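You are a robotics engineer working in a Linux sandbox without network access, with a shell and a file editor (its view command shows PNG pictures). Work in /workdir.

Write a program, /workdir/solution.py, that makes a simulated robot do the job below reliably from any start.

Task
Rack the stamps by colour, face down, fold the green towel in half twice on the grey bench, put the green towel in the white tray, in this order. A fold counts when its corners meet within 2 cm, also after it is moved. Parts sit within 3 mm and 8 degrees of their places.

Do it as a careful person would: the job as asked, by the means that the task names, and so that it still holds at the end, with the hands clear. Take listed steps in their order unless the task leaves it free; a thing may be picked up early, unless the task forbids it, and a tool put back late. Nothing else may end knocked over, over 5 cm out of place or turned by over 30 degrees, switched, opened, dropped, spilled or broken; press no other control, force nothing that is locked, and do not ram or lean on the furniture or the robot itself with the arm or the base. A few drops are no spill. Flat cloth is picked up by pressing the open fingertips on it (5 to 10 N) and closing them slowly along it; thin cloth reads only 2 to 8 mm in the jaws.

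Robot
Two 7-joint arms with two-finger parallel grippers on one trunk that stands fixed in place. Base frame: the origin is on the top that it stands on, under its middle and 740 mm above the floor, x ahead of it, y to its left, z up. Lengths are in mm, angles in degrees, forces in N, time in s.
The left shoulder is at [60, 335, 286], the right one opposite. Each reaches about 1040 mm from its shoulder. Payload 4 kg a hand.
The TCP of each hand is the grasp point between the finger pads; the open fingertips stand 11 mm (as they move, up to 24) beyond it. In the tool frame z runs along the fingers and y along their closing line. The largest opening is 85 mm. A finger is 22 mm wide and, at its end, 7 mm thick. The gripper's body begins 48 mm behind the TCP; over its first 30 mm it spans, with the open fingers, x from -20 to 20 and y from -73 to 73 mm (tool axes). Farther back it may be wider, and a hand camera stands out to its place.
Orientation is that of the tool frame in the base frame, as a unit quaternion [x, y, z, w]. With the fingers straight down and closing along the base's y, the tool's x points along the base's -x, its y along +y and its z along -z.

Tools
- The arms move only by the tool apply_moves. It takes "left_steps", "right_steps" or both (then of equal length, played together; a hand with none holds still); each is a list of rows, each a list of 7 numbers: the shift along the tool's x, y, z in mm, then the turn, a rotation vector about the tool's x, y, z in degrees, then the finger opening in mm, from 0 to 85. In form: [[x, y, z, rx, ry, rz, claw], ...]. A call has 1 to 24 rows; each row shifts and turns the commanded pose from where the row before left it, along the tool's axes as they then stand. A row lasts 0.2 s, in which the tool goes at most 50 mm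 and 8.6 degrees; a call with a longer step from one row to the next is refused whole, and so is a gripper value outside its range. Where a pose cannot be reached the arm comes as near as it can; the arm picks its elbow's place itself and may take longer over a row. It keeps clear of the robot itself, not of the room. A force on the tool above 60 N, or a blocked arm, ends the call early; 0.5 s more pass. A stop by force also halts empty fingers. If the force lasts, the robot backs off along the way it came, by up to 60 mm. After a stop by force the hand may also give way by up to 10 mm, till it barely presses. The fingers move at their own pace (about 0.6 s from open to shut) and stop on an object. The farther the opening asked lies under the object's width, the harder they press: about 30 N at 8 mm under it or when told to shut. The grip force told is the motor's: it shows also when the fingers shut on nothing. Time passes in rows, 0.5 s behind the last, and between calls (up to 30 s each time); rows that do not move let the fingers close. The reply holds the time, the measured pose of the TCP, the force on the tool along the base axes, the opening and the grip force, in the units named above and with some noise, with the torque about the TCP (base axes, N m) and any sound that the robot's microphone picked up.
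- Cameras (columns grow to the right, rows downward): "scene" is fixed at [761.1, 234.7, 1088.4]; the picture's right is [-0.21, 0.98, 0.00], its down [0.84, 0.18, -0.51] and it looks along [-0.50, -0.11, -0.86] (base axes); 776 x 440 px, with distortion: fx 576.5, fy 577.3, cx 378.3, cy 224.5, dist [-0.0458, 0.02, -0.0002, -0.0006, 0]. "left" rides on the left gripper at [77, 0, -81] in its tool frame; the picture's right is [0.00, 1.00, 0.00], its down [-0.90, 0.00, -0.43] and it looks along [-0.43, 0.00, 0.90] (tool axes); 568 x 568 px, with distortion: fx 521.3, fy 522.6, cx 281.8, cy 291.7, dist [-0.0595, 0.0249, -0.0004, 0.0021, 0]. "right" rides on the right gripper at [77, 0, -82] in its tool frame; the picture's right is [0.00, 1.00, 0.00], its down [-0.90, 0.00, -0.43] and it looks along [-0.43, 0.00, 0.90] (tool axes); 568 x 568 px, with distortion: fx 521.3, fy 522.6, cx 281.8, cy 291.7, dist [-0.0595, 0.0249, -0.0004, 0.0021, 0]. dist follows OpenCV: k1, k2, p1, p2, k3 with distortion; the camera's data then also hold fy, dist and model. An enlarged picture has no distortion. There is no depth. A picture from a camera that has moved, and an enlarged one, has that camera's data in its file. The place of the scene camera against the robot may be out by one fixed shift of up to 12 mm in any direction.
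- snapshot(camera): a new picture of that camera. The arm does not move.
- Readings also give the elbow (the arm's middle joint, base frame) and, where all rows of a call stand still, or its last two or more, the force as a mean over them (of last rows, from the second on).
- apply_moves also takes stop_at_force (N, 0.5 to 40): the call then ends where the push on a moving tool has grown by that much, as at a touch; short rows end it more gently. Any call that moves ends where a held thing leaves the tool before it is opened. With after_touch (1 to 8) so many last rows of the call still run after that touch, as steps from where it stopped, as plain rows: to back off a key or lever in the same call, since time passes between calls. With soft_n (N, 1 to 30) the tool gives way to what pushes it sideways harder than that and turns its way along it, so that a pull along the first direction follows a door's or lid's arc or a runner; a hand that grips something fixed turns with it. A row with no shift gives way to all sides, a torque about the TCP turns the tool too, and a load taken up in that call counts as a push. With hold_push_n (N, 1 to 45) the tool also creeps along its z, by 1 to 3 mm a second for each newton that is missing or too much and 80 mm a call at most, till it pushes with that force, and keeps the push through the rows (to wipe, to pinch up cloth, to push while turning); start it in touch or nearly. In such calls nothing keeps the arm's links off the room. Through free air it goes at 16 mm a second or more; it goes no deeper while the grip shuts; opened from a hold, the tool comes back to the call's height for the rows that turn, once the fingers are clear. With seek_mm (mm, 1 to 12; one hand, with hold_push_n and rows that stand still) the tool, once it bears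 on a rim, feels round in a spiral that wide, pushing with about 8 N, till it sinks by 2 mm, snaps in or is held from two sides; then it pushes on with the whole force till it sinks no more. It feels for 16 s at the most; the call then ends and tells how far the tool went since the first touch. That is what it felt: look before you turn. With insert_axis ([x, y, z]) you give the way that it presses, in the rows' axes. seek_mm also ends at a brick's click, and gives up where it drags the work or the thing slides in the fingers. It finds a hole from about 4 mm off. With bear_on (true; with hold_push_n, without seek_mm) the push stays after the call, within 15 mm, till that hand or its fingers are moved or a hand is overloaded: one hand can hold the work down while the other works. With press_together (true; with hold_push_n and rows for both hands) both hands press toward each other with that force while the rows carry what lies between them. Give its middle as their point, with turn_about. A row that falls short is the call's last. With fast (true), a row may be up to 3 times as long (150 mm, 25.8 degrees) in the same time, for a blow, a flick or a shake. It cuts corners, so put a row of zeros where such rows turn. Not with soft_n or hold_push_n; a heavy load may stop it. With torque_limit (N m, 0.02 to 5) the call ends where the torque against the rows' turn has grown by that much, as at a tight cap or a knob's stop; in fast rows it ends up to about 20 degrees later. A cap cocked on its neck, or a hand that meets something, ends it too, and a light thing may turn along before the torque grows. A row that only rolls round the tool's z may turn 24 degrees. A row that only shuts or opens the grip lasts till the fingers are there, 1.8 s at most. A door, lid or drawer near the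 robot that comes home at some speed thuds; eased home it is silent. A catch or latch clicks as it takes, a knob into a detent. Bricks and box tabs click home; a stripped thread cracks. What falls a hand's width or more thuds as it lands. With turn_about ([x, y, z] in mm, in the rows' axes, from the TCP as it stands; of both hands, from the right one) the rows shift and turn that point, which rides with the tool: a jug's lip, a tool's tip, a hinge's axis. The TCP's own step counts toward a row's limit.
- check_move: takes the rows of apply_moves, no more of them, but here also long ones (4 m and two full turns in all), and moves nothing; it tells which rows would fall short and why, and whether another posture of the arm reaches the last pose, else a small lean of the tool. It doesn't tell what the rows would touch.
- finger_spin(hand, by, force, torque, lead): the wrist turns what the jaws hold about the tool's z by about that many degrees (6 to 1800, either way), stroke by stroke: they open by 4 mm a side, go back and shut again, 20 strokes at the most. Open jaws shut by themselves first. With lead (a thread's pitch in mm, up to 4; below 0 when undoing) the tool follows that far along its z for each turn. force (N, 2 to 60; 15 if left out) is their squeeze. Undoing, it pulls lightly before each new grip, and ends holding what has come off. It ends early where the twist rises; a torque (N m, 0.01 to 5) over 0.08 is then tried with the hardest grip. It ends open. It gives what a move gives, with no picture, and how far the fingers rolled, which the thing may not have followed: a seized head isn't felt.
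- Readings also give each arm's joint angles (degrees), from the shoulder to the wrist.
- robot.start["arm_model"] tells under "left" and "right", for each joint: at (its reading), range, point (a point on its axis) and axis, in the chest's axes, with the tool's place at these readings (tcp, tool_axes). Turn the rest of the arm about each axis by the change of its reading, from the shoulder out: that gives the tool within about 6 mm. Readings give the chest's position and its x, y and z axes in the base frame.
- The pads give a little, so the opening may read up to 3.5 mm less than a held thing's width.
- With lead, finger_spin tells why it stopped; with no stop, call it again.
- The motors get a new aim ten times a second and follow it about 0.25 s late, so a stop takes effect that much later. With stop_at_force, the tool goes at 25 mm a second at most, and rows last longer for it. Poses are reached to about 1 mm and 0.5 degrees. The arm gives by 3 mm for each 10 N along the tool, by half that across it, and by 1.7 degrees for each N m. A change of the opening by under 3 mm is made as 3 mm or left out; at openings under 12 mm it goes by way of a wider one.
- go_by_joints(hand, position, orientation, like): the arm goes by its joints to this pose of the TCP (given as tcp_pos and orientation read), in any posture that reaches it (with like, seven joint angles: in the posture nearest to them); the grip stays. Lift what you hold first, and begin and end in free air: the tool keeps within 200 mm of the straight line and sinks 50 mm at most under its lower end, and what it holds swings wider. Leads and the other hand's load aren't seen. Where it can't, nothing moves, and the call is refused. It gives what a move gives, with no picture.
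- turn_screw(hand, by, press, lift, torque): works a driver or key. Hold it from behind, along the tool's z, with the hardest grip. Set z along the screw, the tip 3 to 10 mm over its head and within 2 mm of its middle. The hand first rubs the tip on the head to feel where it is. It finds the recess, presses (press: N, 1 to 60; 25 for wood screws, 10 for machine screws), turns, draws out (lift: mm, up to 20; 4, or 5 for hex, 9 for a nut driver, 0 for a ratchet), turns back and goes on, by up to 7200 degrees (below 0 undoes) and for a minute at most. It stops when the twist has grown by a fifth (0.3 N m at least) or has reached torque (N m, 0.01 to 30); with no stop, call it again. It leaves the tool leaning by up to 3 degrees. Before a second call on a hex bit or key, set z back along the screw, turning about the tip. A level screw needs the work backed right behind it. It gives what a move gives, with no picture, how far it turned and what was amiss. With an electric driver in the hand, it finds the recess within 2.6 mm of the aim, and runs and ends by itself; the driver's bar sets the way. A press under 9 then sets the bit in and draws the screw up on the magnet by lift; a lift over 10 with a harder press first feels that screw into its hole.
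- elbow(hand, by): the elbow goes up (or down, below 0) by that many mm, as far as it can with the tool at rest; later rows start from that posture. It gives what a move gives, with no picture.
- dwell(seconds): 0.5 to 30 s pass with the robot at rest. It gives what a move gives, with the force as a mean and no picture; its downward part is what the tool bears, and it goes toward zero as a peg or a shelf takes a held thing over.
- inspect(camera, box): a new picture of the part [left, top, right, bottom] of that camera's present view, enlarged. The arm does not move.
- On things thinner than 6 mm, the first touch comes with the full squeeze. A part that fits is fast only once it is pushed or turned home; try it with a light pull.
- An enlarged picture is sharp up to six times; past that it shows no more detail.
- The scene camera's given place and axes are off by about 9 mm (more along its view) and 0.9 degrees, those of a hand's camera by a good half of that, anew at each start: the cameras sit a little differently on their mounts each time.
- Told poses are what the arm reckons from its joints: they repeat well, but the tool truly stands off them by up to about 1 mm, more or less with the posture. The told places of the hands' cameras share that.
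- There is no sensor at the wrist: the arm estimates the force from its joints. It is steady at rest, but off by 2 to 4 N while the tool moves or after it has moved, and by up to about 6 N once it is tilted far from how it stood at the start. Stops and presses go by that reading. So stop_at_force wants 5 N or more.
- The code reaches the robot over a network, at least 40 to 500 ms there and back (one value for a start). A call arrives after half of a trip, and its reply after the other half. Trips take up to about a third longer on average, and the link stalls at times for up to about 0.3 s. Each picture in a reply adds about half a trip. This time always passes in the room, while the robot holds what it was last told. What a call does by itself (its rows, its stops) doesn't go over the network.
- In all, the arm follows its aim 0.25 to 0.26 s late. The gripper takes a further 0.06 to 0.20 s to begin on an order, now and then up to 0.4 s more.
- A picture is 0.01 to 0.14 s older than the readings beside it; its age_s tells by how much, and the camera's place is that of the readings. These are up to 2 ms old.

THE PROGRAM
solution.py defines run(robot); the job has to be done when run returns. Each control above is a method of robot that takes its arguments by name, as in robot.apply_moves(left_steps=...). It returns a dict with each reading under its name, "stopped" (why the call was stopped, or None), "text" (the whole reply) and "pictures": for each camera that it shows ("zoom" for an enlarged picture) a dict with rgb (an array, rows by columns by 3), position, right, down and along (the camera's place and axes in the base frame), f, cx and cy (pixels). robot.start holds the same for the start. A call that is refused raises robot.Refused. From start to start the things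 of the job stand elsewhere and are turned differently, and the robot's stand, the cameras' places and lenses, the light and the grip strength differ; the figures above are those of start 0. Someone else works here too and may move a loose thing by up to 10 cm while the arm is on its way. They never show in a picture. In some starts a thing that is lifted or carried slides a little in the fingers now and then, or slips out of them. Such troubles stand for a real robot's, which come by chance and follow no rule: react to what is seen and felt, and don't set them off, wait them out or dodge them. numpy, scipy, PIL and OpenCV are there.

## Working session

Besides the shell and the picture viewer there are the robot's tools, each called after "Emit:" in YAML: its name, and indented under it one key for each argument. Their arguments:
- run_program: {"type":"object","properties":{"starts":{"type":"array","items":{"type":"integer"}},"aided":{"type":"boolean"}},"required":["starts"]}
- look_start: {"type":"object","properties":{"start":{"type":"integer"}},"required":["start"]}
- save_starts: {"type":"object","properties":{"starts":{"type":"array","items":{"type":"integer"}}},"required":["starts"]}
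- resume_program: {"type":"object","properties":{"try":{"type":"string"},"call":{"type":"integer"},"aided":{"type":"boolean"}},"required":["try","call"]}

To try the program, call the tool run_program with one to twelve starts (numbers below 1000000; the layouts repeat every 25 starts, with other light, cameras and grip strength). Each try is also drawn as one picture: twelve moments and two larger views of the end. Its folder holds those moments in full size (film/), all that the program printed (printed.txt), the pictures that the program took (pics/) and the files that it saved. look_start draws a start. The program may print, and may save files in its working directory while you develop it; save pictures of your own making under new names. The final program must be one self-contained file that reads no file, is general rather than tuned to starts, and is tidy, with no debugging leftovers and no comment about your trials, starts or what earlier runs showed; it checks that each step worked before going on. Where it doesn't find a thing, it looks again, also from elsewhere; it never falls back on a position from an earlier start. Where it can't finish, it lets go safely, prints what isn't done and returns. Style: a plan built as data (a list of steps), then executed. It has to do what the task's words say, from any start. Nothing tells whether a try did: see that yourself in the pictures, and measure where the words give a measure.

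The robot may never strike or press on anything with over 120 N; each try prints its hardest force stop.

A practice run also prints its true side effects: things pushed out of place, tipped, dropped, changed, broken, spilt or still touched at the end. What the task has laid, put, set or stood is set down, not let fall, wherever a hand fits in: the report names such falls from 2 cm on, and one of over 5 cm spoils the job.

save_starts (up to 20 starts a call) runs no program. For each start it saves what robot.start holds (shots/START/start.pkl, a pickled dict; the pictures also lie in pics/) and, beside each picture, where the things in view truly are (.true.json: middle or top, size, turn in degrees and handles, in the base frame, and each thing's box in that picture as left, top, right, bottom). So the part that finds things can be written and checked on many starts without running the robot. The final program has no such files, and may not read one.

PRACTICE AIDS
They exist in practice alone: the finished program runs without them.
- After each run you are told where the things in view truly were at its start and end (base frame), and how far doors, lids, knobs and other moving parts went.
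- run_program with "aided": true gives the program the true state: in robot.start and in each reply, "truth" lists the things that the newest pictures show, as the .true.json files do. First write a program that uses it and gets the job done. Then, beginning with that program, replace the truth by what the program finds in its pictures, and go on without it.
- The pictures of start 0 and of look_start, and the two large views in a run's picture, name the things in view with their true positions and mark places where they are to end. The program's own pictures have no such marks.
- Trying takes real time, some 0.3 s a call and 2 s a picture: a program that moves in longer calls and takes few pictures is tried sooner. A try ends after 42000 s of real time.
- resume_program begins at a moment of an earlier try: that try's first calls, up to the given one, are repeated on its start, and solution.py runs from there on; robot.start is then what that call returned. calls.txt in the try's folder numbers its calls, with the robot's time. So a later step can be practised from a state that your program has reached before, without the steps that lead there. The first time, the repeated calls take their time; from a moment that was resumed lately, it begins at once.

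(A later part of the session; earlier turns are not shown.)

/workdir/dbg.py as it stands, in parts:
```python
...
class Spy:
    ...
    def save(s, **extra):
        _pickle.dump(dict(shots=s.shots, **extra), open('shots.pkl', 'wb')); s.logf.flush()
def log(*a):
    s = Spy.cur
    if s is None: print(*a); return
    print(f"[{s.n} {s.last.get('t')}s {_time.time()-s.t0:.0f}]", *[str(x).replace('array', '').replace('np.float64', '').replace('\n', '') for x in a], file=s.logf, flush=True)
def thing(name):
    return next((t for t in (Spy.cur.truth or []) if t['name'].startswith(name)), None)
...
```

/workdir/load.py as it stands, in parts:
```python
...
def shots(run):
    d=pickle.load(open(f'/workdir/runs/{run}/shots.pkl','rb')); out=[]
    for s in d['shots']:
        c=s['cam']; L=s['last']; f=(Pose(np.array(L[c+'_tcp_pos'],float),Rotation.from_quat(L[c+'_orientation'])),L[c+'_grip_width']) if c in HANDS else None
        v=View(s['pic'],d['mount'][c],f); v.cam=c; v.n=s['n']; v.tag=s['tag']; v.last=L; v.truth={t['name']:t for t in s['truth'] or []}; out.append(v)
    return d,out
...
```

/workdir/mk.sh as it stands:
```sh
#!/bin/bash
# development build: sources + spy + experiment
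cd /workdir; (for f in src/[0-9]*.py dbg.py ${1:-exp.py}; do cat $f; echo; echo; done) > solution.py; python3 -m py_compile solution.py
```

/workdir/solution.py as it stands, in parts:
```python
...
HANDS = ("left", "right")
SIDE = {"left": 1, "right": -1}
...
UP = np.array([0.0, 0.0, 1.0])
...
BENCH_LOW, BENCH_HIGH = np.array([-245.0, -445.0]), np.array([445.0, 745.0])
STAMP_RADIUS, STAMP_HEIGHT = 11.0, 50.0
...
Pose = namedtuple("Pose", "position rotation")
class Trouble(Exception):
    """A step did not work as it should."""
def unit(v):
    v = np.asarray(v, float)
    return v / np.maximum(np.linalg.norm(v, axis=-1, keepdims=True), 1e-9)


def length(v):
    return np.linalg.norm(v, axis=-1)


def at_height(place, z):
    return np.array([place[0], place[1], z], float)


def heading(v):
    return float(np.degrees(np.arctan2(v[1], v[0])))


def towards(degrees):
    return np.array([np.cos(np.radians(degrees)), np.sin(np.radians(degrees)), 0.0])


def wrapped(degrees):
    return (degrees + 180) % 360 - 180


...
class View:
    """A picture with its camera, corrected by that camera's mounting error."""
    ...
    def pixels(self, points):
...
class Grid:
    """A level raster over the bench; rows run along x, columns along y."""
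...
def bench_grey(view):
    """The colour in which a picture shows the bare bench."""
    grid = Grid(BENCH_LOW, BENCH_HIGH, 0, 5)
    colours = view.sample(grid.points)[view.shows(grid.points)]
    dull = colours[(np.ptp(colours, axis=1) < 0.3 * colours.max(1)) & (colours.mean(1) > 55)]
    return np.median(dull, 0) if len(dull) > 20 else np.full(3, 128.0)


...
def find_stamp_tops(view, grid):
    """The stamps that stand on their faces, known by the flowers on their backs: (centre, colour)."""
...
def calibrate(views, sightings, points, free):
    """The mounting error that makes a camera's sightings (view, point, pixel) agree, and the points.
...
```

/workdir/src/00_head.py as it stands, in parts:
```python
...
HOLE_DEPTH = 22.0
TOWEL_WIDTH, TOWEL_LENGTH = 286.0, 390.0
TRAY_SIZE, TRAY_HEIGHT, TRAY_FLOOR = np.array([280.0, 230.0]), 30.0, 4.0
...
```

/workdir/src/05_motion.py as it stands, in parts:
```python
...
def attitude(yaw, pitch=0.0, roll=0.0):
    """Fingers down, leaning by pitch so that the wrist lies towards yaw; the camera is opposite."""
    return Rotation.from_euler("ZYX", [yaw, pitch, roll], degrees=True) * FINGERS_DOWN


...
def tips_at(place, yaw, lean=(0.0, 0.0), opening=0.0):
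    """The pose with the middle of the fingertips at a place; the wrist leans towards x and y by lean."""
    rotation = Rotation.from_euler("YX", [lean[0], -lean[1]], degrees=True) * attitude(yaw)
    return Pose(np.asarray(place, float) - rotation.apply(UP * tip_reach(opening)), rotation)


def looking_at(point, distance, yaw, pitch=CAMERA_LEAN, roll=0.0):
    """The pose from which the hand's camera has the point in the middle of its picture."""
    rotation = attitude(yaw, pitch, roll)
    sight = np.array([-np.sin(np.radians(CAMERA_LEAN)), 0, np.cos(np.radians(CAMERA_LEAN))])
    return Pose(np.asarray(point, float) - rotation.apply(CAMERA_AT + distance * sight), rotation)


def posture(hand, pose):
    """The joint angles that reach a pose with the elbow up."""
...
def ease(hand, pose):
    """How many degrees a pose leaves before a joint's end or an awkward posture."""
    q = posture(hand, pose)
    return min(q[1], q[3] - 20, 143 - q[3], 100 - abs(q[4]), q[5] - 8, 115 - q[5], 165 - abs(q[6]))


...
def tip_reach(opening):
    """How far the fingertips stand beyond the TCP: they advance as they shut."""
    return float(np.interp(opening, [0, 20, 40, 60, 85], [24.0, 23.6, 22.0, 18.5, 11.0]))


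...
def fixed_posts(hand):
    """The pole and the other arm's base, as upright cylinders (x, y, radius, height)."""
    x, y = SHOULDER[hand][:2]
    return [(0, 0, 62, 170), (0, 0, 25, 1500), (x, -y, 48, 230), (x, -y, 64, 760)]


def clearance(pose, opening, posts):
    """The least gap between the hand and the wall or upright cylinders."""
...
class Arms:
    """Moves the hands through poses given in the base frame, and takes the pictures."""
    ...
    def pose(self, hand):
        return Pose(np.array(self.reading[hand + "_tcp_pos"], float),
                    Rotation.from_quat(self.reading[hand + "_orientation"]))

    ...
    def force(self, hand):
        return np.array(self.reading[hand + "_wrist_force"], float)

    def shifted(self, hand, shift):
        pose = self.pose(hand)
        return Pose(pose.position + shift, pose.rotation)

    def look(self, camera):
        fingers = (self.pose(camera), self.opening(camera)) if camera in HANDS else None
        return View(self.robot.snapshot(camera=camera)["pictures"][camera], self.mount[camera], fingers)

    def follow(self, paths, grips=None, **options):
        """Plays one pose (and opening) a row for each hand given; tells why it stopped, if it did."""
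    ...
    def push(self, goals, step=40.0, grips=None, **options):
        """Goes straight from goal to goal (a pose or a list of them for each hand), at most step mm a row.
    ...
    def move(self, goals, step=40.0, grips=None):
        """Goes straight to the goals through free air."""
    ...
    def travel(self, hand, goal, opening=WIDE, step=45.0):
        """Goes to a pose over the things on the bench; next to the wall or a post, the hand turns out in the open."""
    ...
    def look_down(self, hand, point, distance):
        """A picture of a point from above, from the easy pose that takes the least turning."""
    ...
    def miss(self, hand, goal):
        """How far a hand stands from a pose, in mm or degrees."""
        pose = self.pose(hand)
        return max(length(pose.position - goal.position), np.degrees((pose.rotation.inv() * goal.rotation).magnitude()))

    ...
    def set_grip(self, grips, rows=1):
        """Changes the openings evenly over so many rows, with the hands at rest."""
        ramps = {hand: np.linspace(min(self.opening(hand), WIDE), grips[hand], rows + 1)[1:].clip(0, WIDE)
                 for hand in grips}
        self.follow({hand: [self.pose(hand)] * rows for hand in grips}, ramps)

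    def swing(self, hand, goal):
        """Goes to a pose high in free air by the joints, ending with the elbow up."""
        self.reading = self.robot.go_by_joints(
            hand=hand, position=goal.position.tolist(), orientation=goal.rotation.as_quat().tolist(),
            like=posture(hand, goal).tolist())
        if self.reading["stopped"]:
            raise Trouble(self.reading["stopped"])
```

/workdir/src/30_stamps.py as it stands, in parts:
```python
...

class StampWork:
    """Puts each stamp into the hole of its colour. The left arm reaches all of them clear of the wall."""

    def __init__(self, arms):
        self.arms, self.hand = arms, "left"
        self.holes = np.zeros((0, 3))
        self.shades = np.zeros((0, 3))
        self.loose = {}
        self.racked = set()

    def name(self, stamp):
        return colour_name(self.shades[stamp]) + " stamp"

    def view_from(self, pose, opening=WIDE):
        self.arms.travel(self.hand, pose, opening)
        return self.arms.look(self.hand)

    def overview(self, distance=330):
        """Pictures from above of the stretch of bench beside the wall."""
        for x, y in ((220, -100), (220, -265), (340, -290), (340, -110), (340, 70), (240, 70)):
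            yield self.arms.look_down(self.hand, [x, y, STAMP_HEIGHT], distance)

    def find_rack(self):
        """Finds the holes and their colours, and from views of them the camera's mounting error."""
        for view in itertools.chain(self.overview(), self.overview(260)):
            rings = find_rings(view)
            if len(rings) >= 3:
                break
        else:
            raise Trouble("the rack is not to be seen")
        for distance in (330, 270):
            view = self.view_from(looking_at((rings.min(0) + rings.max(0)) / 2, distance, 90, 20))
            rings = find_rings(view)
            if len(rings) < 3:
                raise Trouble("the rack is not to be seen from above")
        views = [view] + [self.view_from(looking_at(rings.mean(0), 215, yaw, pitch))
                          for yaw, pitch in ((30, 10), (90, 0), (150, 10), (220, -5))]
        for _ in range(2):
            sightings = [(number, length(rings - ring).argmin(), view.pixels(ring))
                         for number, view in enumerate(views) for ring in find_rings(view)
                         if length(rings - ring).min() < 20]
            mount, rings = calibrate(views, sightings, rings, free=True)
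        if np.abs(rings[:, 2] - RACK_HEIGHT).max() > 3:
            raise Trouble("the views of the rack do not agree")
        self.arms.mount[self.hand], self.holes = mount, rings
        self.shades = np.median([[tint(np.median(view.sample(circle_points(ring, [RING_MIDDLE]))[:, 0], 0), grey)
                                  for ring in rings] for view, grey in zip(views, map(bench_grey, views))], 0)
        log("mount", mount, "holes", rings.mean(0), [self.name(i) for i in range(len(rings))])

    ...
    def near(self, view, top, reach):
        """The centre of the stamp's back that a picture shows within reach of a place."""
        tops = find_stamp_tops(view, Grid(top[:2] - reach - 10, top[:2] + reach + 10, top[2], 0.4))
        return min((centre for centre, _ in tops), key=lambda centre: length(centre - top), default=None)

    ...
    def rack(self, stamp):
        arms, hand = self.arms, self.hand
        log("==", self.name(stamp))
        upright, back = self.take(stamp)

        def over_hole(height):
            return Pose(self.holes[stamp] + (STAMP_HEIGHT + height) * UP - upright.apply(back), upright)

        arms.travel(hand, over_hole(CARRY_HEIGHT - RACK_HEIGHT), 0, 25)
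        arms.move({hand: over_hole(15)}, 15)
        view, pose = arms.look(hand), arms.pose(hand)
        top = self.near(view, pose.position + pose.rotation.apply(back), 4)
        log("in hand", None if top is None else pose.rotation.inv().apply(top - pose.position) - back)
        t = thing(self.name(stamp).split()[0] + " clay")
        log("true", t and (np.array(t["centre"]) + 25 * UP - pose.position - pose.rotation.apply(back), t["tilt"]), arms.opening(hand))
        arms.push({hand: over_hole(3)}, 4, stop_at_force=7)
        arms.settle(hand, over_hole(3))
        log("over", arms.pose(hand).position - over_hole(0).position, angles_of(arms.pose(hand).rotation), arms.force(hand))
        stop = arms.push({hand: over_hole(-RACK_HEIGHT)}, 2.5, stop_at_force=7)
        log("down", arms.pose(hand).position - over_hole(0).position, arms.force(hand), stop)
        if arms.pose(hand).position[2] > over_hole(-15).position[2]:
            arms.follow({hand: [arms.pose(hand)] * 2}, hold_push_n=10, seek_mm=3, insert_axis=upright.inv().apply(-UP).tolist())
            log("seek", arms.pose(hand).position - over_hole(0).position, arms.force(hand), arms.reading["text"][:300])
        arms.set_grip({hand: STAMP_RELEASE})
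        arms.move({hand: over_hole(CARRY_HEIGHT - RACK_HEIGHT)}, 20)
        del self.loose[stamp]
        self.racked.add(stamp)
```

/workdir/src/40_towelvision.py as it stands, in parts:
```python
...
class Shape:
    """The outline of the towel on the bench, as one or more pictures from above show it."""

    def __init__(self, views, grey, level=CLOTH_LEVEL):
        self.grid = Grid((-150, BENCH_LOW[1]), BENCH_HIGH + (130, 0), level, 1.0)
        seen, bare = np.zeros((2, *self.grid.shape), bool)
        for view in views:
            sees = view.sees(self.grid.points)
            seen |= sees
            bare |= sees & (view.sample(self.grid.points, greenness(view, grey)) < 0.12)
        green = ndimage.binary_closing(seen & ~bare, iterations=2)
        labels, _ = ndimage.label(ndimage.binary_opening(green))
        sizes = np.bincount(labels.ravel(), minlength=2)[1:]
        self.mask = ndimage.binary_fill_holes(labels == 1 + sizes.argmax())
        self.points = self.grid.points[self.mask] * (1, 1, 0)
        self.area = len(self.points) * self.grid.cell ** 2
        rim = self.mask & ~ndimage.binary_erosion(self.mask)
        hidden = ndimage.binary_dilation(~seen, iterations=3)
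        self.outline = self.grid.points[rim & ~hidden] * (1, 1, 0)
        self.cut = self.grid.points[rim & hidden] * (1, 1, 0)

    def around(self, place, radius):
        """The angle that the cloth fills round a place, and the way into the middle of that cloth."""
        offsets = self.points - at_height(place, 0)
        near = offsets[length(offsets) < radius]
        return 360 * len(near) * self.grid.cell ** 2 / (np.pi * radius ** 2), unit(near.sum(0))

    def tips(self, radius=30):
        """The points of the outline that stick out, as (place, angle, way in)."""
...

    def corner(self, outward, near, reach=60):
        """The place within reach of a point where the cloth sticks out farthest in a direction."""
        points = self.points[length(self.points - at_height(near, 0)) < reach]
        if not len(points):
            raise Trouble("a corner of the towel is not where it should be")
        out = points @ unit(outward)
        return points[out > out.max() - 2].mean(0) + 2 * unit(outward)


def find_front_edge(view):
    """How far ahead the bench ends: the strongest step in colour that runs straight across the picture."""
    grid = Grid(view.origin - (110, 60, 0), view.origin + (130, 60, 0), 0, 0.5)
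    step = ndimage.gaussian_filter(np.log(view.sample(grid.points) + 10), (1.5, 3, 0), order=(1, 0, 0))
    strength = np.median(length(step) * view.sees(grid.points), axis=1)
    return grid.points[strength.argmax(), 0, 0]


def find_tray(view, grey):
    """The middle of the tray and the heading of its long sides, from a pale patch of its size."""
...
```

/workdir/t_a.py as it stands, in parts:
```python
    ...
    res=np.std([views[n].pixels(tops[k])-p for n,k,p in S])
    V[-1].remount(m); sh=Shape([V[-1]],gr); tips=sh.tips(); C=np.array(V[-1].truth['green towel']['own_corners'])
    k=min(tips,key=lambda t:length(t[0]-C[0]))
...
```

View /workdir/view/a.png

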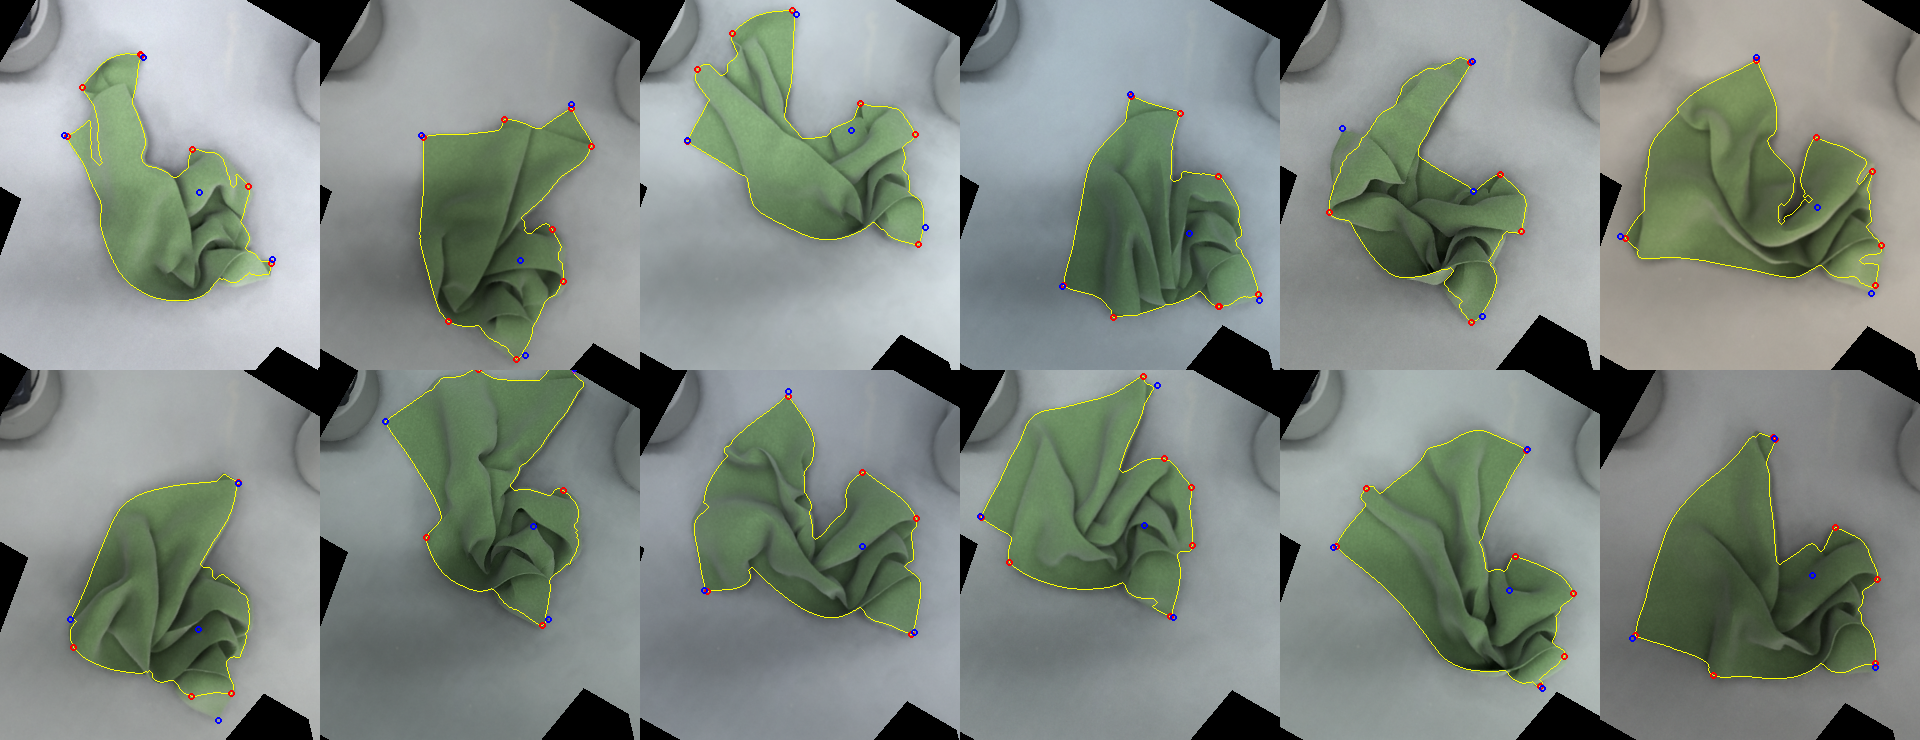

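```bash
cd /workdir && sed -i 's/greenness(view, grey)) < 0.12/greenness(view, grey)) < 0.065/' src/40_towelvision.py && cat > src/50_towel.py <<'EOF'
# ---------------------------------------------------------------- folding the towel

PINCH_OPENING, PINCH_FORCE, PINCH_DEPTH = 36.0, 7.0, 21.0
OVERHANG = 15.0
HANG_HEIGHT = TOWEL_LENGTH - 5
AHEAD, LEFT = towards(0), towards(90)
LOOKOUTS = [(300, 150, 0), (300, -100, 0), (180, 150, 0), (330, 300, 0), (300, -250, 0)]


class TowelWork:
    """Spreads the towel, folds it twice and lays it in the tray.

    Edges that have to meet are slid over the bench's front edge and taken by their faces, which leaves them flat."""

    def __init__(self, arms):
        self.arms = arms
        self.edge = None
        self.place = None
        self.tail = None
        self.spare = {}
        self.corners = None

    def find_edge(self):
        edges = [find_front_edge(self.arms.look_down("left", (BENCH_HIGH[0] - 45, y, 0), 330)) for y in (-60, 40)]
        if np.ptp(edges) > 4:
            raise Trouble("the bench's front edge is not clearly to be seen")
        self.edge = np.mean(edges)
        log("edge", edges)

    def outline(self, hand):
        return Shape([self.arms.look(hand)], self.arms.grey[hand])

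    def survey(self, hand, distance=400):
        """The towel's whole outline, from as many places as it takes."""
        arms, views = self.arms, []
        if self.place is None:
            scene = arms.look("scene")
            shape = Shape([scene], bench_grey(scene))
            self.place = shape.points.mean(0) if shape.area > 3000 else LOOKOUTS[0]
        for elsewhere in LOOKOUTS:
            views.append(arms.look_down(hand, np.clip(self.place, (180, -250, 0), (400, 330 + 200 * SIDE[hand], 0)), distance))
            shape = Shape(views, arms.grey[hand])
            if shape.area < 3000:
                self.place = elsewhere
            elif len(shape.cut) > 20:
                self.place = shape.cut[len(shape.cut) // 2] * 0.6 + shape.points.mean(0) * 0.4
            else:
                self.place = shape.points.mean(0)
                return shape
        self.place = None
        raise Trouble("the towel is not to be seen")

    def check_hold(self, *hands):
        log("hold", [self.arms.opening(hand) for hand in hands])
        for hand in hands:
            if self.arms.opening(hand) < 1.0:
                raise Trouble(f"the {hand} hand has no hold of the towel")

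    def pinch(self, hand, tip, inward, yaw):
        """Pinches up a tip of the towel, closing across it, with the hand turned as near to yaw as may be."""
        arms = self.arms

        def over(place, height, rotation):
            return Pose(at_height(place, height) - rotation.apply(UP * tip_reach(PINCH_OPENING)), rotation)

        def merit(choice):
            half, skew, pitch = choice
            turned = heading(inward) + half + skew
            poses = [over(tip + PINCH_DEPTH * inward, height, attitude(turned, pitch)) for height in (0, 110)]
            room = min(min(ease(hand, pose), clearance(pose, PINCH_OPENING, fixed_posts(hand)) / 3, 8) for pose in poses)
            return room - abs(wrapped(turned - yaw)) / 90 - abs(skew) / 15 - abs(pitch) / 5

        half, skew, pitch = max(itertools.product((0, 180), (0, -25, 25), (0, -10, 10, -20, 20)), key=merit)
        rotation = attitude(heading(inward) + half + skew, pitch)
        arms.travel(hand, over(tip + PINCH_DEPTH * inward, 130, rotation))
        seen = [found for found in self.outline(hand).tips() if length(found[0] - tip) < 30]
        if not seen:
            raise Trouble("the towel's tip is no longer where it was")
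        tip, _, inward = min(seen, key=lambda found: length(found[0] - tip) + found[1] / 4)
        log("pinch", hand, tip, heading(inward), half, skew, pitch, towel())
        spot = tip + PINCH_DEPTH * inward
        arms.move({hand: [over(spot, height, rotation) for height in (30, 8 + abs(pitch) / 5)]}, 25, {hand: PINCH_OPENING})
        ramp = np.r_[[PINCH_OPENING] * 4, np.linspace(PINCH_OPENING - 6, 12, 4), 0]
        arms.follow({hand: [arms.pose(hand)] * len(ramp)}, {hand: ramp}, hold_push_n=PINCH_FORCE)
        arms.move({hand: arms.shifted(hand, 30 * UP)}, 15)
        self.check_hold(hand)

    def release(self, hands, away=0.0):
        """Opens the fingers, lets the cloth sink off them and rises clear of it."""
        arms = self.arms
        arms.set_grip({hand: PINCH_OPENING for hand in hands})
        arms.move({hand: [arms.shifted(hand, away + rise * UP) for rise in (12, 120)] for hand in hands}, 25)

    def carry(self, span, yaw, stations, step=20):
        """Moves both hands, span apart, through stations: their middle, the turn of their line and their leans."""
        self.arms.move({hand: [tips_at(np.array(middle) + SIDE[hand] * span / 2 * towards(90 + turn),
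                                       SIDE[hand] * yaw + turn, leans[number])
                               for middle, turn, *leans in stations] for number, hand in enumerate(HANDS)}, step)
        self.check_hold(*HANDS)

    def span(self):
        return length((self.arms.tips("left") - self.arms.tips("right"))[:2])

    def draw_out(self):
        """Hangs the towel from a corner and trails it along the bench, which bares the opposite corner."""
        arms = self.arms
        arms.rest("left")
        shape = self.survey("right")

        def merit(found):
            tip, angle, _ = found
            known = self.tail is not None and length(tip - self.tail) < 25
            return length(tip - self.place) / 3 - angle / 2 + tip[0] / 10 - max(0, 160 - tip[0]) + 100 * known

        tip, _, inward = max(shape.tips(), key=merit)
        self.tail = None
        self.pinch("right", tip, inward, -100)
        x = self.edge - 120
        arms.move({"right": [arms.shifted("right", 120 * UP), tips_at((x, 230, 470), -90, (0, -40))]}, 30)
        self.check_hold("right")
        arms.move({"right": [tips_at((x, -150, 50), -90, (0, -10)), tips_at((x, -240, 25), -90)]}, 25)
        self.place = np.array([x, 0, 0])
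        shape = Shape([arms.look_down("left", (x, 110, 0), 380)], arms.grey["left"])
        self.tail = shape.points[length(shape.points - arms.tips("right")).argmax()]
        reach = length(self.tail - arms.tips("right"))
        log("kite", self.tail, reach, shape.around(self.tail, 30), towel())
        if reach < np.hypot(TOWEL_WIDTH, TOWEL_LENGTH) - PINCH_DEPTH - 35:
            raise Trouble("the towel does not hang from a corner")
        self.pinch("left", self.tail, shape.around(self.tail, 30)[1], 90)

    def take_short_side(self):
        """Lays the towel down from its diagonal, and takes the corner next to the left hand's with the right."""
        arms, self.tail = self.arms, None
        self.carry(self.span() - 5, 90, [((x, y, z), 0, (lean, 0), (lean, 0)) for x, y, z, lean in (
            (300, 0, 200, 25), (220, 30, 270, 45), (140, 30, 265, 50), (self.edge - 50, 30, 40, 10), (self.edge - 25, 30, 15, 0))])
        self.release(["right"])
        held = arms.tips("left")
        self.place = held - (160, 170, 0)
        shape = Shape([arms.look_down("right", at_height(self.place, 0), 380)], arms.grey["right"])
        log("triangle", [(t[0][:2], round(t[1]), round(length(t[0] - held))) for t in shape.tips()], towel())
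        misfits = [(abs(length(tip - held) - TOWEL_WIDTH + 15) + abs(angle - 90) / 2, number)
                   for number, (tip, angle, _) in enumerate(shape.tips())]
        if min(misfits, default=(99,))[0] > 35:
            raise Trouble("no free corner of the towel is to be seen")
        tip, _, inward = shape.tips()[min(misfits)[1]]
        self.pinch("right", tip, inward, heading(held - tip) - 225)

    def spread(self):
        """Hangs the towel from a short side and draws it over the bench's edge, so that the other one lies flat."""
        arms, span, y = self.arms, self.span() - 3, 55
        arms.move({hand: arms.shifted(hand, 100 * UP) for hand in HANDS}, 30)
        for step, stations in ((30, [(350, 100, 280, 20), (self.edge - 50, y, HANG_HEIGHT + 5, 15)]),
                               (25, [(self.edge + 30, y, HANG_HEIGHT + 5, 0), (self.edge + 30, y, HANG_HEIGHT - 75, 0),
                                     (330, y, 230, 15), (250, y, 175, 25), (160, y, 175, 30),
                                     (210, y, 90, 15), (280, y, 20, 0)])):
            self.carry(span, 135, [((x, y, z), 0, (lean, 0), (lean, 0)) for x, y, z, lean in stations], step)
        self.release(HANDS)
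        self.place = np.array([self.edge - 130, y, 0])

    def slide(self, corners, goal):
        """Slides the towel by its front corners, with the fingertips pressed on it, till they lie at x = goal."""
        arms, opening = self.arms, 16

        def on(hand, x, z):
            return tips_at((x - 42, corners[hand][1] - 25 * SIDE[hand], z), 90 * SIDE[hand], opening=opening)

        for hand in reversed(HANDS):
            arms.travel(hand, on(hand, corners[hand][0], 90), opening)
        arms.move({hand: [on(hand, corners[hand][0], z) for z in (25, 5)] for hand in HANDS})
        rows = 3 + int(max(abs(goal - corner[0]) for corner in corners.values()) / 8)
        arms.follow({hand: [on(hand, x, 5) for x in np.r_[[corners[hand][0]] * 3, np.linspace(corners[hand][0], goal, rows), goal]]
                     for hand in HANDS}, hold_push_n=6)
        arms.move({hand: on(hand, goal, 100) for hand in HANDS}, 25)

    def take_faces(self, places):
        """Takes cloth that sticks out over the bench's edge by its faces; places gives y, yaw and side lean."""
        arms, tilt, wide = self.arms, 50, 48
        across = np.array([-np.cos(np.radians(tilt)), 0, np.sin(np.radians(tilt))])

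        def lower_tip_at(hand, out, z, opening):
            y, yaw, lean = places[hand]
            x = self.edge + out + 11 * abs(np.sin(np.radians(lean)))
            return tips_at((x, y, z) + across * opening / 2, yaw, (tilt, lean), opening)

        for step, stations in ((35, [(28, 70, wide), (28, -8, wide), (0, -24, wide)]),
                               (20, [(0, -15, wide), (4, -7, wide), (0, -4, wide), (0, 0, wide),
                                     (0, 2, 30), (0, 3, 12), (0, 3, 0), (0, 3, 0)])):
            arms.move({hand: [lower_tip_at(hand, *station) for station in stations] for hand in places}, step,
                      {hand: [station[2] for station in stations] for hand in places})
        log("face", [arms.force(hand) for hand in places])
        self.check_hold(*places)

    def take_hem(self):
        """Slides the flat short side over the bench's edge and takes it at both corners."""
        arms = self.arms
        for _ in range(3):
            arms.rest("left")
            shape = self.survey("right", 430)
            corners = {hand: shape.corner(AHEAD + SIDE[hand] * LEFT) for hand in HANDS}
            hem = corners["left"] - corners["right"]
            angles = [shape.around(corner, 60)[0] for corner in corners.values()]
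            log("hem", corners, length(hem), angles, towel())
            if max(corner[0] for corner in corners.values()) < self.edge + 5:
                break
            self.slide(corners, self.edge - 45)
        if abs(length(hem) - TOWEL_WIDTH) > 12 or abs(heading(hem) - 90) > 15 or np.abs(np.subtract(angles, 90)).max() > 14:
            raise Trouble("the towel does not lie flat")
        self.slide(corners, self.edge + OVERHANG)
        for hand in HANDS:
            corners[hand] = self.outline(hand).corner(AHEAD + SIDE[hand] * LEFT, (self.edge, corners[hand][1]))
            self.spare[hand] = corners[hand][0] - self.edge
        log("slid", corners, towel())
        if max(abs(spare - OVERHANG) for spare in self.spare.values()) > 7:
            raise Trouble("the towel did not slide to the bench's edge")
        self.take_faces({hand: (corners[hand][1] - 13 * SIDE[hand], 90 * SIDE[hand], 0) for hand in HANDS})

    def fold_once(self):
        """Lays the hanging towel down along the bench's edge and brings the held side back onto the other."""
        arms, span = self.arms, self.span() + 3
        x, y = self.edge + OVERHANG - 13 - span / 2, arms.tips("left")[1] - span / 2
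        self.carry(span, 90, [((self.edge - 20, y, 80), 0, (30, 0), (30, 0)),
                              ((350, y, 240), 0, (20, 0), (20, 0)),
                              ((340, 70, HANG_HEIGHT), 0, (20, -5), (15, 0)),
                              ((x, 100, HANG_HEIGHT), -30, (12, 0), (10, 0)),
                              ((x, 135, HANG_HEIGHT), -60, (6, 0), (3, -5))], 30)
        for _ in range(3):
            self.carry(span, 90, [((x, 170, HANG_HEIGHT), -90, (3, 0), (0, -20)),
                                  ((x, -30, 290), -90, (0, 0), (0, 10)),
                                  ((x, -95, 175), -90, (0, 0), (0, 15)),
                                  ((x, 20, 125), -90, (0, 0), (0, 0))])
            ends = {hand: self.outline(hand).corner(LEFT + SIDE[hand] * AHEAD, arms.tips(hand) + 100 * LEFT)
                    for hand in HANDS}
            hem = ends["left"] - ends["right"]
            log("ends", ends, length(hem), towel())
            if abs(length(hem) - TOWEL_WIDTH) < 10 and abs(heading(hem)) < 7:
                break
        else:
            raise Trouble("the towel does not lie down straight")
        out = np.cross(UP, unit(hem))
        aims = {hand: ends[hand] - out * (self.spare[hand] + 7) for hand in HANDS}
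        middle, turn = (aims["left"] + aims["right"]) / 2, heading(aims["left"] - aims["right"]) - 90
        self.carry(span, 90, [(middle - back * out + z * UP, turn, (0, 5), (0, 5)) for back, z in ((25, 60), (0, 8))], 15)
        self.release(HANDS, 15 * out)
        self.place = middle - 70 * out
        self.check_fold(TOWEL_WIDTH)

    def check_fold(self, depth):
        """Finds the folded towel's corners. Its layers meet if it is a full rectangle of the right size."""
        self.arms.rest("left")
        shape = self.survey("right", 150 + depth)
        self.corners = {(ahead, left): shape.corner((ahead, left, 0)) for ahead in (1, -1) for left in (1, -1)}
        depths = [length(self.corners[1, side] - self.corners[-1, side]) for side in (1, -1)]
        widths = [length(self.corners[side, 1] - self.corners[side, -1]) for side in (1, -1)]
        filled = shape.area / np.mean(depths) / np.mean(widths)
        log("fold", np.array(list(self.corners.values()))[:, :2].round(), np.array(depths), np.array(widths), round(filled, 3), towel())
        if max(np.abs(np.r_[np.subtract(depths, depth), np.subtract(widths, TOWEL_LENGTH / 2)])) > 18 or filled < 0.93:
            raise Trouble("the towel's corners do not meet")

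    def fold_twice(self):
        """Takes both layers at the end that sticks out over the bench's edge and lays it on the other end."""
        arms, corners = self.arms, self.corners
        fronts = {hand: corners[1, SIDE[hand]] for hand in HANDS}
        for hand in reversed(HANDS):
            arms.travel(hand, tips_at((self.edge, fronts[hand][1] + 90 * SIDE[hand], 130), -90 * SIDE[hand], (10, 8 * SIDE[hand])), 48)
        self.take_faces({hand: (fronts[hand][1] - 17 * SIDE[hand], -90 * SIDE[hand], 8 * SIDE[hand]) for hand in HANDS})
        out = unit(corners[-1, 1] + corners[-1, -1] - corners[1, 1] - corners[1, -1])
        ways = {}
        for hand, last_lean in zip(HANDS, (-3, -10)):
            start = at_height(arms.tips(hand), 0)
            aim = corners[-1, SIDE[hand]] - out * (fronts[hand][0] - self.edge + 4) - 16 * SIDE[hand] * np.cross(out, UP)
            ways[hand] = [tips_at(start + part * (aim - start) + z * UP, heading(-out) * part - 90 * SIDE[hand],
                                  (tilt, np.interp(part, (0.5, 1), (8 * SIDE[hand], last_lean))))
                          for part, z, tilt in ((0.08, 45, 35), (0.28, 100, 15), (0.5, 120, 0),
                                                (0.72, 100, -5), (0.9, 55, -5), (1, 12, 0))]
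        arms.move(ways, 15)
        self.check_hold(*HANDS)
        self.release(HANDS, 12 * out)
        self.place = (corners[-1, 1] + corners[-1, -1]) / 2 - out * TOWEL_WIDTH / 4
        arms.move({hand: arms.shifted(hand, (130, 100 * SIDE[hand], 0)) for hand in HANDS})
        self.check_fold(TOWEL_WIDTH / 2)

    def locate_tray(self):
        arms = self.arms
        scene = arms.look("scene")
        guess = find_tray(scene, bench_grey(scene))
        places = [(x, y, 0) for y in (530, 440, 620) for x in (250, 170, 330)]
        for place in ([guess[0]] if guess else []) + places:
            tray = find_tray(arms.look_down("left", place, 470), arms.grey["left"])
            log("tray", guess, tray)
            if tray:
                return tray
        raise Trouble("the tray is not to be seen")

    def put_in_tray(self):
        """Takes the folded towel by its last crease and draws it over the rim into the tray."""
        arms, tilt, wide = self.arms, 25, 56
        arms.rest("right")
        tray, turn = self.locate_tray()
        crease = (self.corners[1, 1] + self.corners[1, -1]) / 2
        yaw = heading(self.corners[1, 1] - self.corners[1, -1])

        def holding(place, z, yaw, tilt, opening=0.0):
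            rotation = attitude(yaw, 0, tilt)
            return Pose(at_height(place, z) + rotation.apply((0, opening / 2, -tip_reach(opening))), rotation)

        spot = crease + 3 * towards(yaw - 90)
        arms.rest("left")
        arms.travel("left", holding(spot, 100, yaw, tilt, wide), wide)
        arms.move({"left": holding(spot, 15, yaw, tilt, wide)})
        openings = [wide, wide, 44, 32, 20, 12, 0, 0]
        arms.move({"left": [holding(spot, 4, yaw, tilt, max(opening, 8)) for opening in openings]}, 20, {"left": openings})
        self.check_hold("left")
        end = tray + TOWEL_WIDTH / 4 * towards(turn + 90)
        rim = tray - TRAY_SIZE[1] / 2 * towards(turn + 90)
        arms.move({"left": [holding(*station) for station in (
            (crease + (25, 5, 0), 20, 100, 35), (crease + (55, 50, 0), 20, 135, 35), (crease + (50, 150, 0), 20, 170, 25),
            (rim + (70, -95, 0), 30, 180, 15), (rim + (60, -25, 0), 55, 180, 20))]}, 15)
        log("rim", peek(arms))
        arms.move({"left": [holding(*station) for station in (
            (rim + (30, 65, 0), 55, 185, 35), (end - 20 * LEFT, 45, 185, 45), (end + 15 * LEFT, 45, 180 + turn, 45))]}, 15)
        log("in", peek(arms))
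        arms.move({"left": holding(end, 14, 180 + turn, 25)}, 15)
        self.check_hold("left")
        self.release(["left"], 8 * LEFT)
        self.place = tray
        shape = self.survey("left", 350)
        log("in tray", shape.points.min(0), shape.points.max(0), shape.area, towel())

    def let_go(self):
        """Lays down over the bench whatever the hands hold of the towel, and takes them away."""
        arms = self.arms
        holding = [hand for hand in HANDS if arms.grip[hand] == 0 and arms.opening(hand) >= 1.0]
        for hand in HANDS:
            if hand not in holding:
                arms.rest(hand)
        if holding:
            middle = np.mean([arms.tips(hand) for hand in holding], 0)
            goal = np.clip(middle, (250, -100, 20), (self.edge - 100, 250, 20))
            arms.push({hand: [arms.shifted(hand, at_height(goal, z) - middle) for z in (max(middle[2], 20), 20)]
                       for hand in holding}, 25)
            self.release(holding)
        for hand in holding:
            arms.rest(hand)
EOF
python3 - <<'EOF'
p='src/40_towelvision.py'; s=open(p).read()
s=s.replace('''    def corner(self, outward, near, reach=60):
        """The place within reach of a point where the cloth sticks out farthest in a direction."""
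        points = self.points[length(self.points - at_height(near, 0)) < reach]
''','''    def corner(self, outward, near=None):
        """Where the cloth (or the part of it near a place) sticks out farthest in a direction."""
        points = self.points if near is None else self.points[length(self.points - at_height(near, 0)) < 80]
''')
open(p,'w').write(s)
p='src/05_motion.py'; s=open(p).read()
s+='''
    def rest(self, hand):
        """Takes an empty hand up and out of the other's way, and sets its elbow right if it has wandered."""
        goal = tips_at((480, 70 + 370 * SIDE[hand], 180), 135 * SIDE[hand])
        if self.miss(hand, goal) > 15:
            height = self.tips(hand)[2]
            if height < 95:
                self.move({hand: self.shifted(hand, (110 - height) * UP)}, 25, {hand: max(self.grip[hand], 30)})
            self.travel(hand, goal)
        if np.abs(posture(hand, goal) - self.reading[hand + "_joint angles"]).max() > 60:
            log("re-swing", hand, self.reading[hand + "_joint angles"])
            self.swing(hand, goal)
'''
open(p,'w').write(s)
p='src/30_stamps.py'; s=open(p).read()
s=s.replace('''        for view in itertools.chain(self.overview(), self.overview(260)):''','''        self.make_room()
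        for view in itertools.chain(self.overview(), self.overview(260)):''')
s=s.replace('''    def view_from(''','''    def make_room(self):
        """Parks the right arm high up and brings the left one over the stamps."""
        self.arms.swing("right", Pose(np.array([610.0, -180.0, 615.0]), attitude(-75, 0, 50)))
        self.arms.swing("left", looking_at([300, -80, STAMP_HEIGHT], 330, 75))

    def view_from(''')
s=s.replace('''        self.arms.mount[self.hand], self.holes = mount, rings
''','''        self.arms.mount[self.hand], self.holes = mount, rings
        self.arms.grey[self.hand] = bench_grey(views[0])
''')
s=s.replace('''        self.racked = set()
''','''        self.racked = set()
        self.tops = np.zeros((0, 3))
''')
s=s.replace('''        view, pose = arms.look(hand), arms.pose(hand)
        top = self.near(view, pose.position + pose.rotation.apply(back), 4)
        log("in hand", None if top is None else pose.rotation.inv().apply(top - pose.position) - back)
        t = thing(self.name(stamp).split()[0] + " clay")
        log("true", t and (np.array(t["centre"]) + 25 * UP - pose.position - pose.rotation.apply(back), t["tilt"]), arms.opening(hand))
''','')
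s+='''
    def rack_all(self):
        self.survey()
        for stamp in sorted(self.loose, key=lambda stamp: length(self.loose[stamp] - self.holes.mean(0))):
            self.rack(stamp)

    def rack_grid(self):
        """A raster through the backs of the racked stamps."""
        return Grid(self.holes.min(0) - 35, self.holes.max(0) + 35, self.holes[:, 2].mean() + STAMP_HEIGHT - HOLE_DEPTH, 0.5)

    def check_rack(self):
        """Makes sure that each hole has a stamp in it, back up."""
        tops = {}
        for distance, yaw, pitch in ((270, 90, 20), (220, 120, 15), (240, 60, 15)):
            view = self.view_from(looking_at(self.holes.mean(0), distance, yaw, pitch))
            for centre, _ in find_stamp_tops(view, self.rack_grid()):
                apart = length(self.holes[:, :2] - centre[:2])
                if apart.min() < 4:
                    tops.setdefault(apart.argmin(), centre)
            if len(tops) == len(self.holes):
                break
        self.racked, self.tops = set(tops), np.array(list(tops.values()))
        missing = [self.name(stamp) for stamp in range(len(self.holes)) if stamp not in tops]
        if missing:
            raise Trouble("not in the rack: " + ", ".join(missing))

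    def hand_over(self):
        """Brings the right hand in, and finds its camera's mounting error from the racked stamps."""
        arms, middle = self.arms, self.tops.mean(0)
        arms.rest("left")
        arms.swing("right", looking_at(middle + (90, 0, 0), 330, 0, 35, -12))
        views = []
        for station in ((300, 0, 35, -12), (175, 0, 25, -20), (175, -30, 45, -15)):
            arms.move({"right": looking_at(middle, *station)})
            views.append(arms.look("right"))
        sightings = [(number, length(self.tops - centre).argmin(), view.pixels(centre))
                     for number, view in enumerate(views) for centre, _ in find_stamp_tops(view, self.rack_grid())]
        if len(sightings) < 2 * len(self.tops):
            raise Trouble("the right hand's camera does not see the racked stamps")
        arms.mount["right"], _ = calibrate(views, sightings, self.tops, free=False)
        arms.grey["right"] = bench_grey(views[0])
        arms.rest("right")
'''
open(p,'w').write(s)
EOF
cat > src/90_plan.py <<'EOF'
# ---------------------------------------------------------------- the plan

# After trouble in a step, its recovery runs and the plan goes on from so many steps back.
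Step = namedtuple("Step", "aim action recovery back tries")


def make_plan(arms):
    stamps, towel = StampWork(arms), TowelWork(arms)
    return [
        Step("find the rack", stamps.find_rack, lambda: None, 0, 3),
        Step("rack the stamps by colour, face down", stamps.rack_all, lambda: None, 0, 8),
        Step("check the rack", stamps.check_rack, lambda: None, 1, 4),
        Step("find the bench's front edge", towel.find_edge, lambda: None, 0, 3),
        Step("bring in the right hand", stamps.hand_over, lambda: None, 0, 3),
        Step("draw the towel out by a corner", towel.draw_out, towel.let_go, 0, 4),
        Step("take the towel by a short side", towel.take_short_side, towel.let_go, 1, 2),
        Step("spread the towel", towel.spread, towel.let_go, 2, 2),
        Step("take the towel's flat side", towel.take_hem, towel.let_go, 3, 2),
        Step("fold the towel in half", towel.fold_once, towel.let_go, 4, 1),
        Step("fold the towel in half again", towel.fold_twice, towel.let_go, 5, 1),
        Step("put the towel in the tray", towel.put_in_tray, towel.let_go, 6, 1),
    ]


def execute(plan, troubles, at=0):
    """Works through a plan; gives the steps that are not done."""
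    failures = [0] * len(plan)
    while at < len(plan):
        step = plan[at]
        mark(at, plan)  #dev
        try:
            step.action()
            at += 1
        except troubles as trouble:
            print(f"{step.aim}: {trouble}")
            log("TROUBLE", step.aim, trouble)
            try:
                step.recovery()
            except troubles as further:
                print(f"while letting go: {further}")
                log("TROUBLE2", further)
            failures[at] += 1
            if failures[at] >= step.tries:
                break
            at -= step.back
    return plan[at:]


def run(robot):
    for step in execute(make_plan(Arms(robot)), (Trouble, robot.Refused)):
        print("not done:", step.aim)
EOF
cat >> dbg.py <<'EOF'
def towel():
    t = thing("green towel"); return t and "T" + str(np.array(t["own_corners"]).astype(int).tolist()).replace(" ", "")
def peek(arms, half=230, at=None):
    r = arms.robot; v = View(r.start0["pictures"]["scene"]) if hasattr(r, "start0") else None
    if v is None: r.start0 = r.snapshot(camera="scene"); v = View(r.start0["pictures"]["scene"])
    P = np.array(at if at is not None else arms.tips("left") * (1, 1, 0.5) - (0, 50, 0), float); u = v.pixels(P); k = v.focal[0] * half / length(P - v.origin); H, W = v.rgb.shape[:2]
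    r.inspect(camera="scene", box=[int(max(0, u[0] - k)), int(max(0, u[1] - k)), int(min(W, u[0] + k)), int(min(H, u[1] + k))]); return towel()
MARKS = []
def owners(plan):
    o = {type(s.action.__self__).__name__: s.action.__self__ for s in plan if hasattr(s.action, "__self__")}; o["Arms"] = o["StampWork"].arms; return o
def mark(at, plan):
    log("STEP", at, plan[at].aim); Spy.cur.tag = at
    MARKS.append((Spy.cur.n, at, _pickle.dumps({k: {a: b for a, b in vars(o).items() if a not in ("arms", "robot", "reading")} for k, o in owners(plan).items()})))
    if at > globals().get("LAST", 99): raise KeyboardInterrupt
EOF
cat > exp.py <<'EOF'
def run(robot):
    import traceback
    robot = Spy(robot); arms = Arms(robot); plan = make_plan(arms); at = 0
    if "RESUME" in globals():
        robot.n, at, state = RESUME; arms.reading = robot.dwell(seconds=0.5)
        for k, d in _pickle.loads(state).items(): vars(owners(plan)[k]).update(d)
    try:
        if "prepare" in globals(): prepare(robot, arms, plan)
        for step in execute(plan, (Trouble, robot.Refused), at): log("NOT DONE", step.aim)
    except KeyboardInterrupt: pass
    except Exception: log("CRASH", traceback.format_exc()[-700:])
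    finally: robot.save(mount=arms.mount, grey=arms.grey, marks=MARKS)
EOF
cat > resume.py <<'EOF'
# resume.py RUN STEP [k]: builds solution.py to go on from the k-th (default first) beginning of STEP in RUN
import sys,pickle,subprocess
d=pickle.load(open(f'/workdir/runs/{sys.argv[1]}/shots.pkl','rb')); m=[x for x in d['marks'] if x[1]==int(sys.argv[2])][int(sys.argv[3]) if len(sys.argv)>3 else 0]
open('/workdir/_state.py','w').write(f'RESUME = {m!r}\n'); import os; subprocess.run(['/workdir/mk.sh','_state.py '+os.environ.get('X','')+' exp.py']); print('call',m[0])
EOF
./mk.sh; cat > /tmp/t.py <<'EOF'
exec(open('/workdir/load.py').read())
def chk(name,span,yaw,st):
    print(name)
    for m,turn,*leans in st:
        P={h:tips_at(np.array(m)+SIDE[h]*span/2*towards(90+turn),SIDE[h]*yaw+turn,leans[k]) for k,h in enumerate(HANDS)}
        print('  ',m,[ (round(ease(h,P[h])),posture(h,P[h]).round().astype(int).tolist()) for h in HANDS if ease(h,P[h])<10])
chk('tri',440,90,[((x, y, z), 0, (l, 0), (l, 0)) for x, y, z, l in ((300, 0, 200, 25), (220, 30, 270, 45), (140, 30, 265, 50),(270,30,150,30), (400, 30, 40, 10), (425, 30, 15, 0))])
chk('spread',255,135,[((x, y, z), 0, (l, 0), (l, 0)) for x, y, z, l in [(350, 100, 280, 20), (400, 55, 390, 15),(480,55,390,0),(330, 55, 230, 15), (250, 55, 175, 25), (160, 55, 175, 30),(210, 55, 90, 15), (280, 55, 20, 0),(280,55,140,0)]])
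x=320;H=385
chk('fold',263,90,[((430, 55, 80), 0, (30, 0), (30, 0)),((350, 55, 240), 0, (20, 0), (20, 0)),((340, 70, H), 0, (20, -5), (15, 0)),((x, 100, H), -30, (12, 0), (10, 0)),((x, 135, H), -60, (6, 0), (3, -5)),((x, 170, H), -90, (3, 0), (0, -20)),((x, -30, 290), -90, (0, 0), (0, 10)),((x, -95, 175), -90, (0, 0), (0, 15)),((x, 20, 125), -90, (0, 0), (0, 0))])
for P in (tips_at((330, 230, 470), -90, (0, -40)),tips_at((330, 40, 260), -90, (0, -25)),tips_at((330, -55, 155), -90, (0, -17)),tips_at((330, -150, 50), -90, (0, -10))): print(posture('right',P).round())
EOF
python3 /tmp/t.py
```

```text
tri
   (300, 0, 200) []
   (220, 30, 270) []
   (140, 30, 265) []
   (270, 30, 150) []
   (400, 30, 40) []
   (425, 30, 15) []
spread
   (350, 100, 280) []
   (400, 55, 390) [(6, [19, 19, 0, 66, -5, 109, 25]), (3, [31, 26, 0, 54, -8, 112, 12])]
   (480, 55, 390) []
   (330, 55, 230) []
   (250, 55, 175) []
   (160, 55, 175) []
   (210, 55, 90) [(9, [32, 17, 0, 134, -12, 42, 23])]
   (280, 55, 20) [(3, [34, 27, 0, 140, 0, 13, 11])]
   (280, 55, 140) [(7, [34, 7, 0, 130, 0, 43, 11])]
fold
   (430, 55, 80) []
   (350, 55, 240) []
   (340, 70, 385) [(4, [22, 15, 0, 74, -3, 111, 69]), (9, [36, 20, 0, 66, -9, 106, 52])]
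   (320, 100, 385) []
   (320, 135, 385) []
   (320, 170, 385) [(7, [21, 17, 0, 67, -1, 98, 158])]
   (320, -30, 290) []
   (320, -95, 175) []
   (320, 20, 125) []
[ 52.  17.   0.  66. -26.  66.  42.]
[ 40.  10.   0. 106. -25.  50.  64.]
[ 33.  14.   0. 121. -23.  38.  74.]
[ 24.  25.   0. 133. -27.  21.  91.]
```

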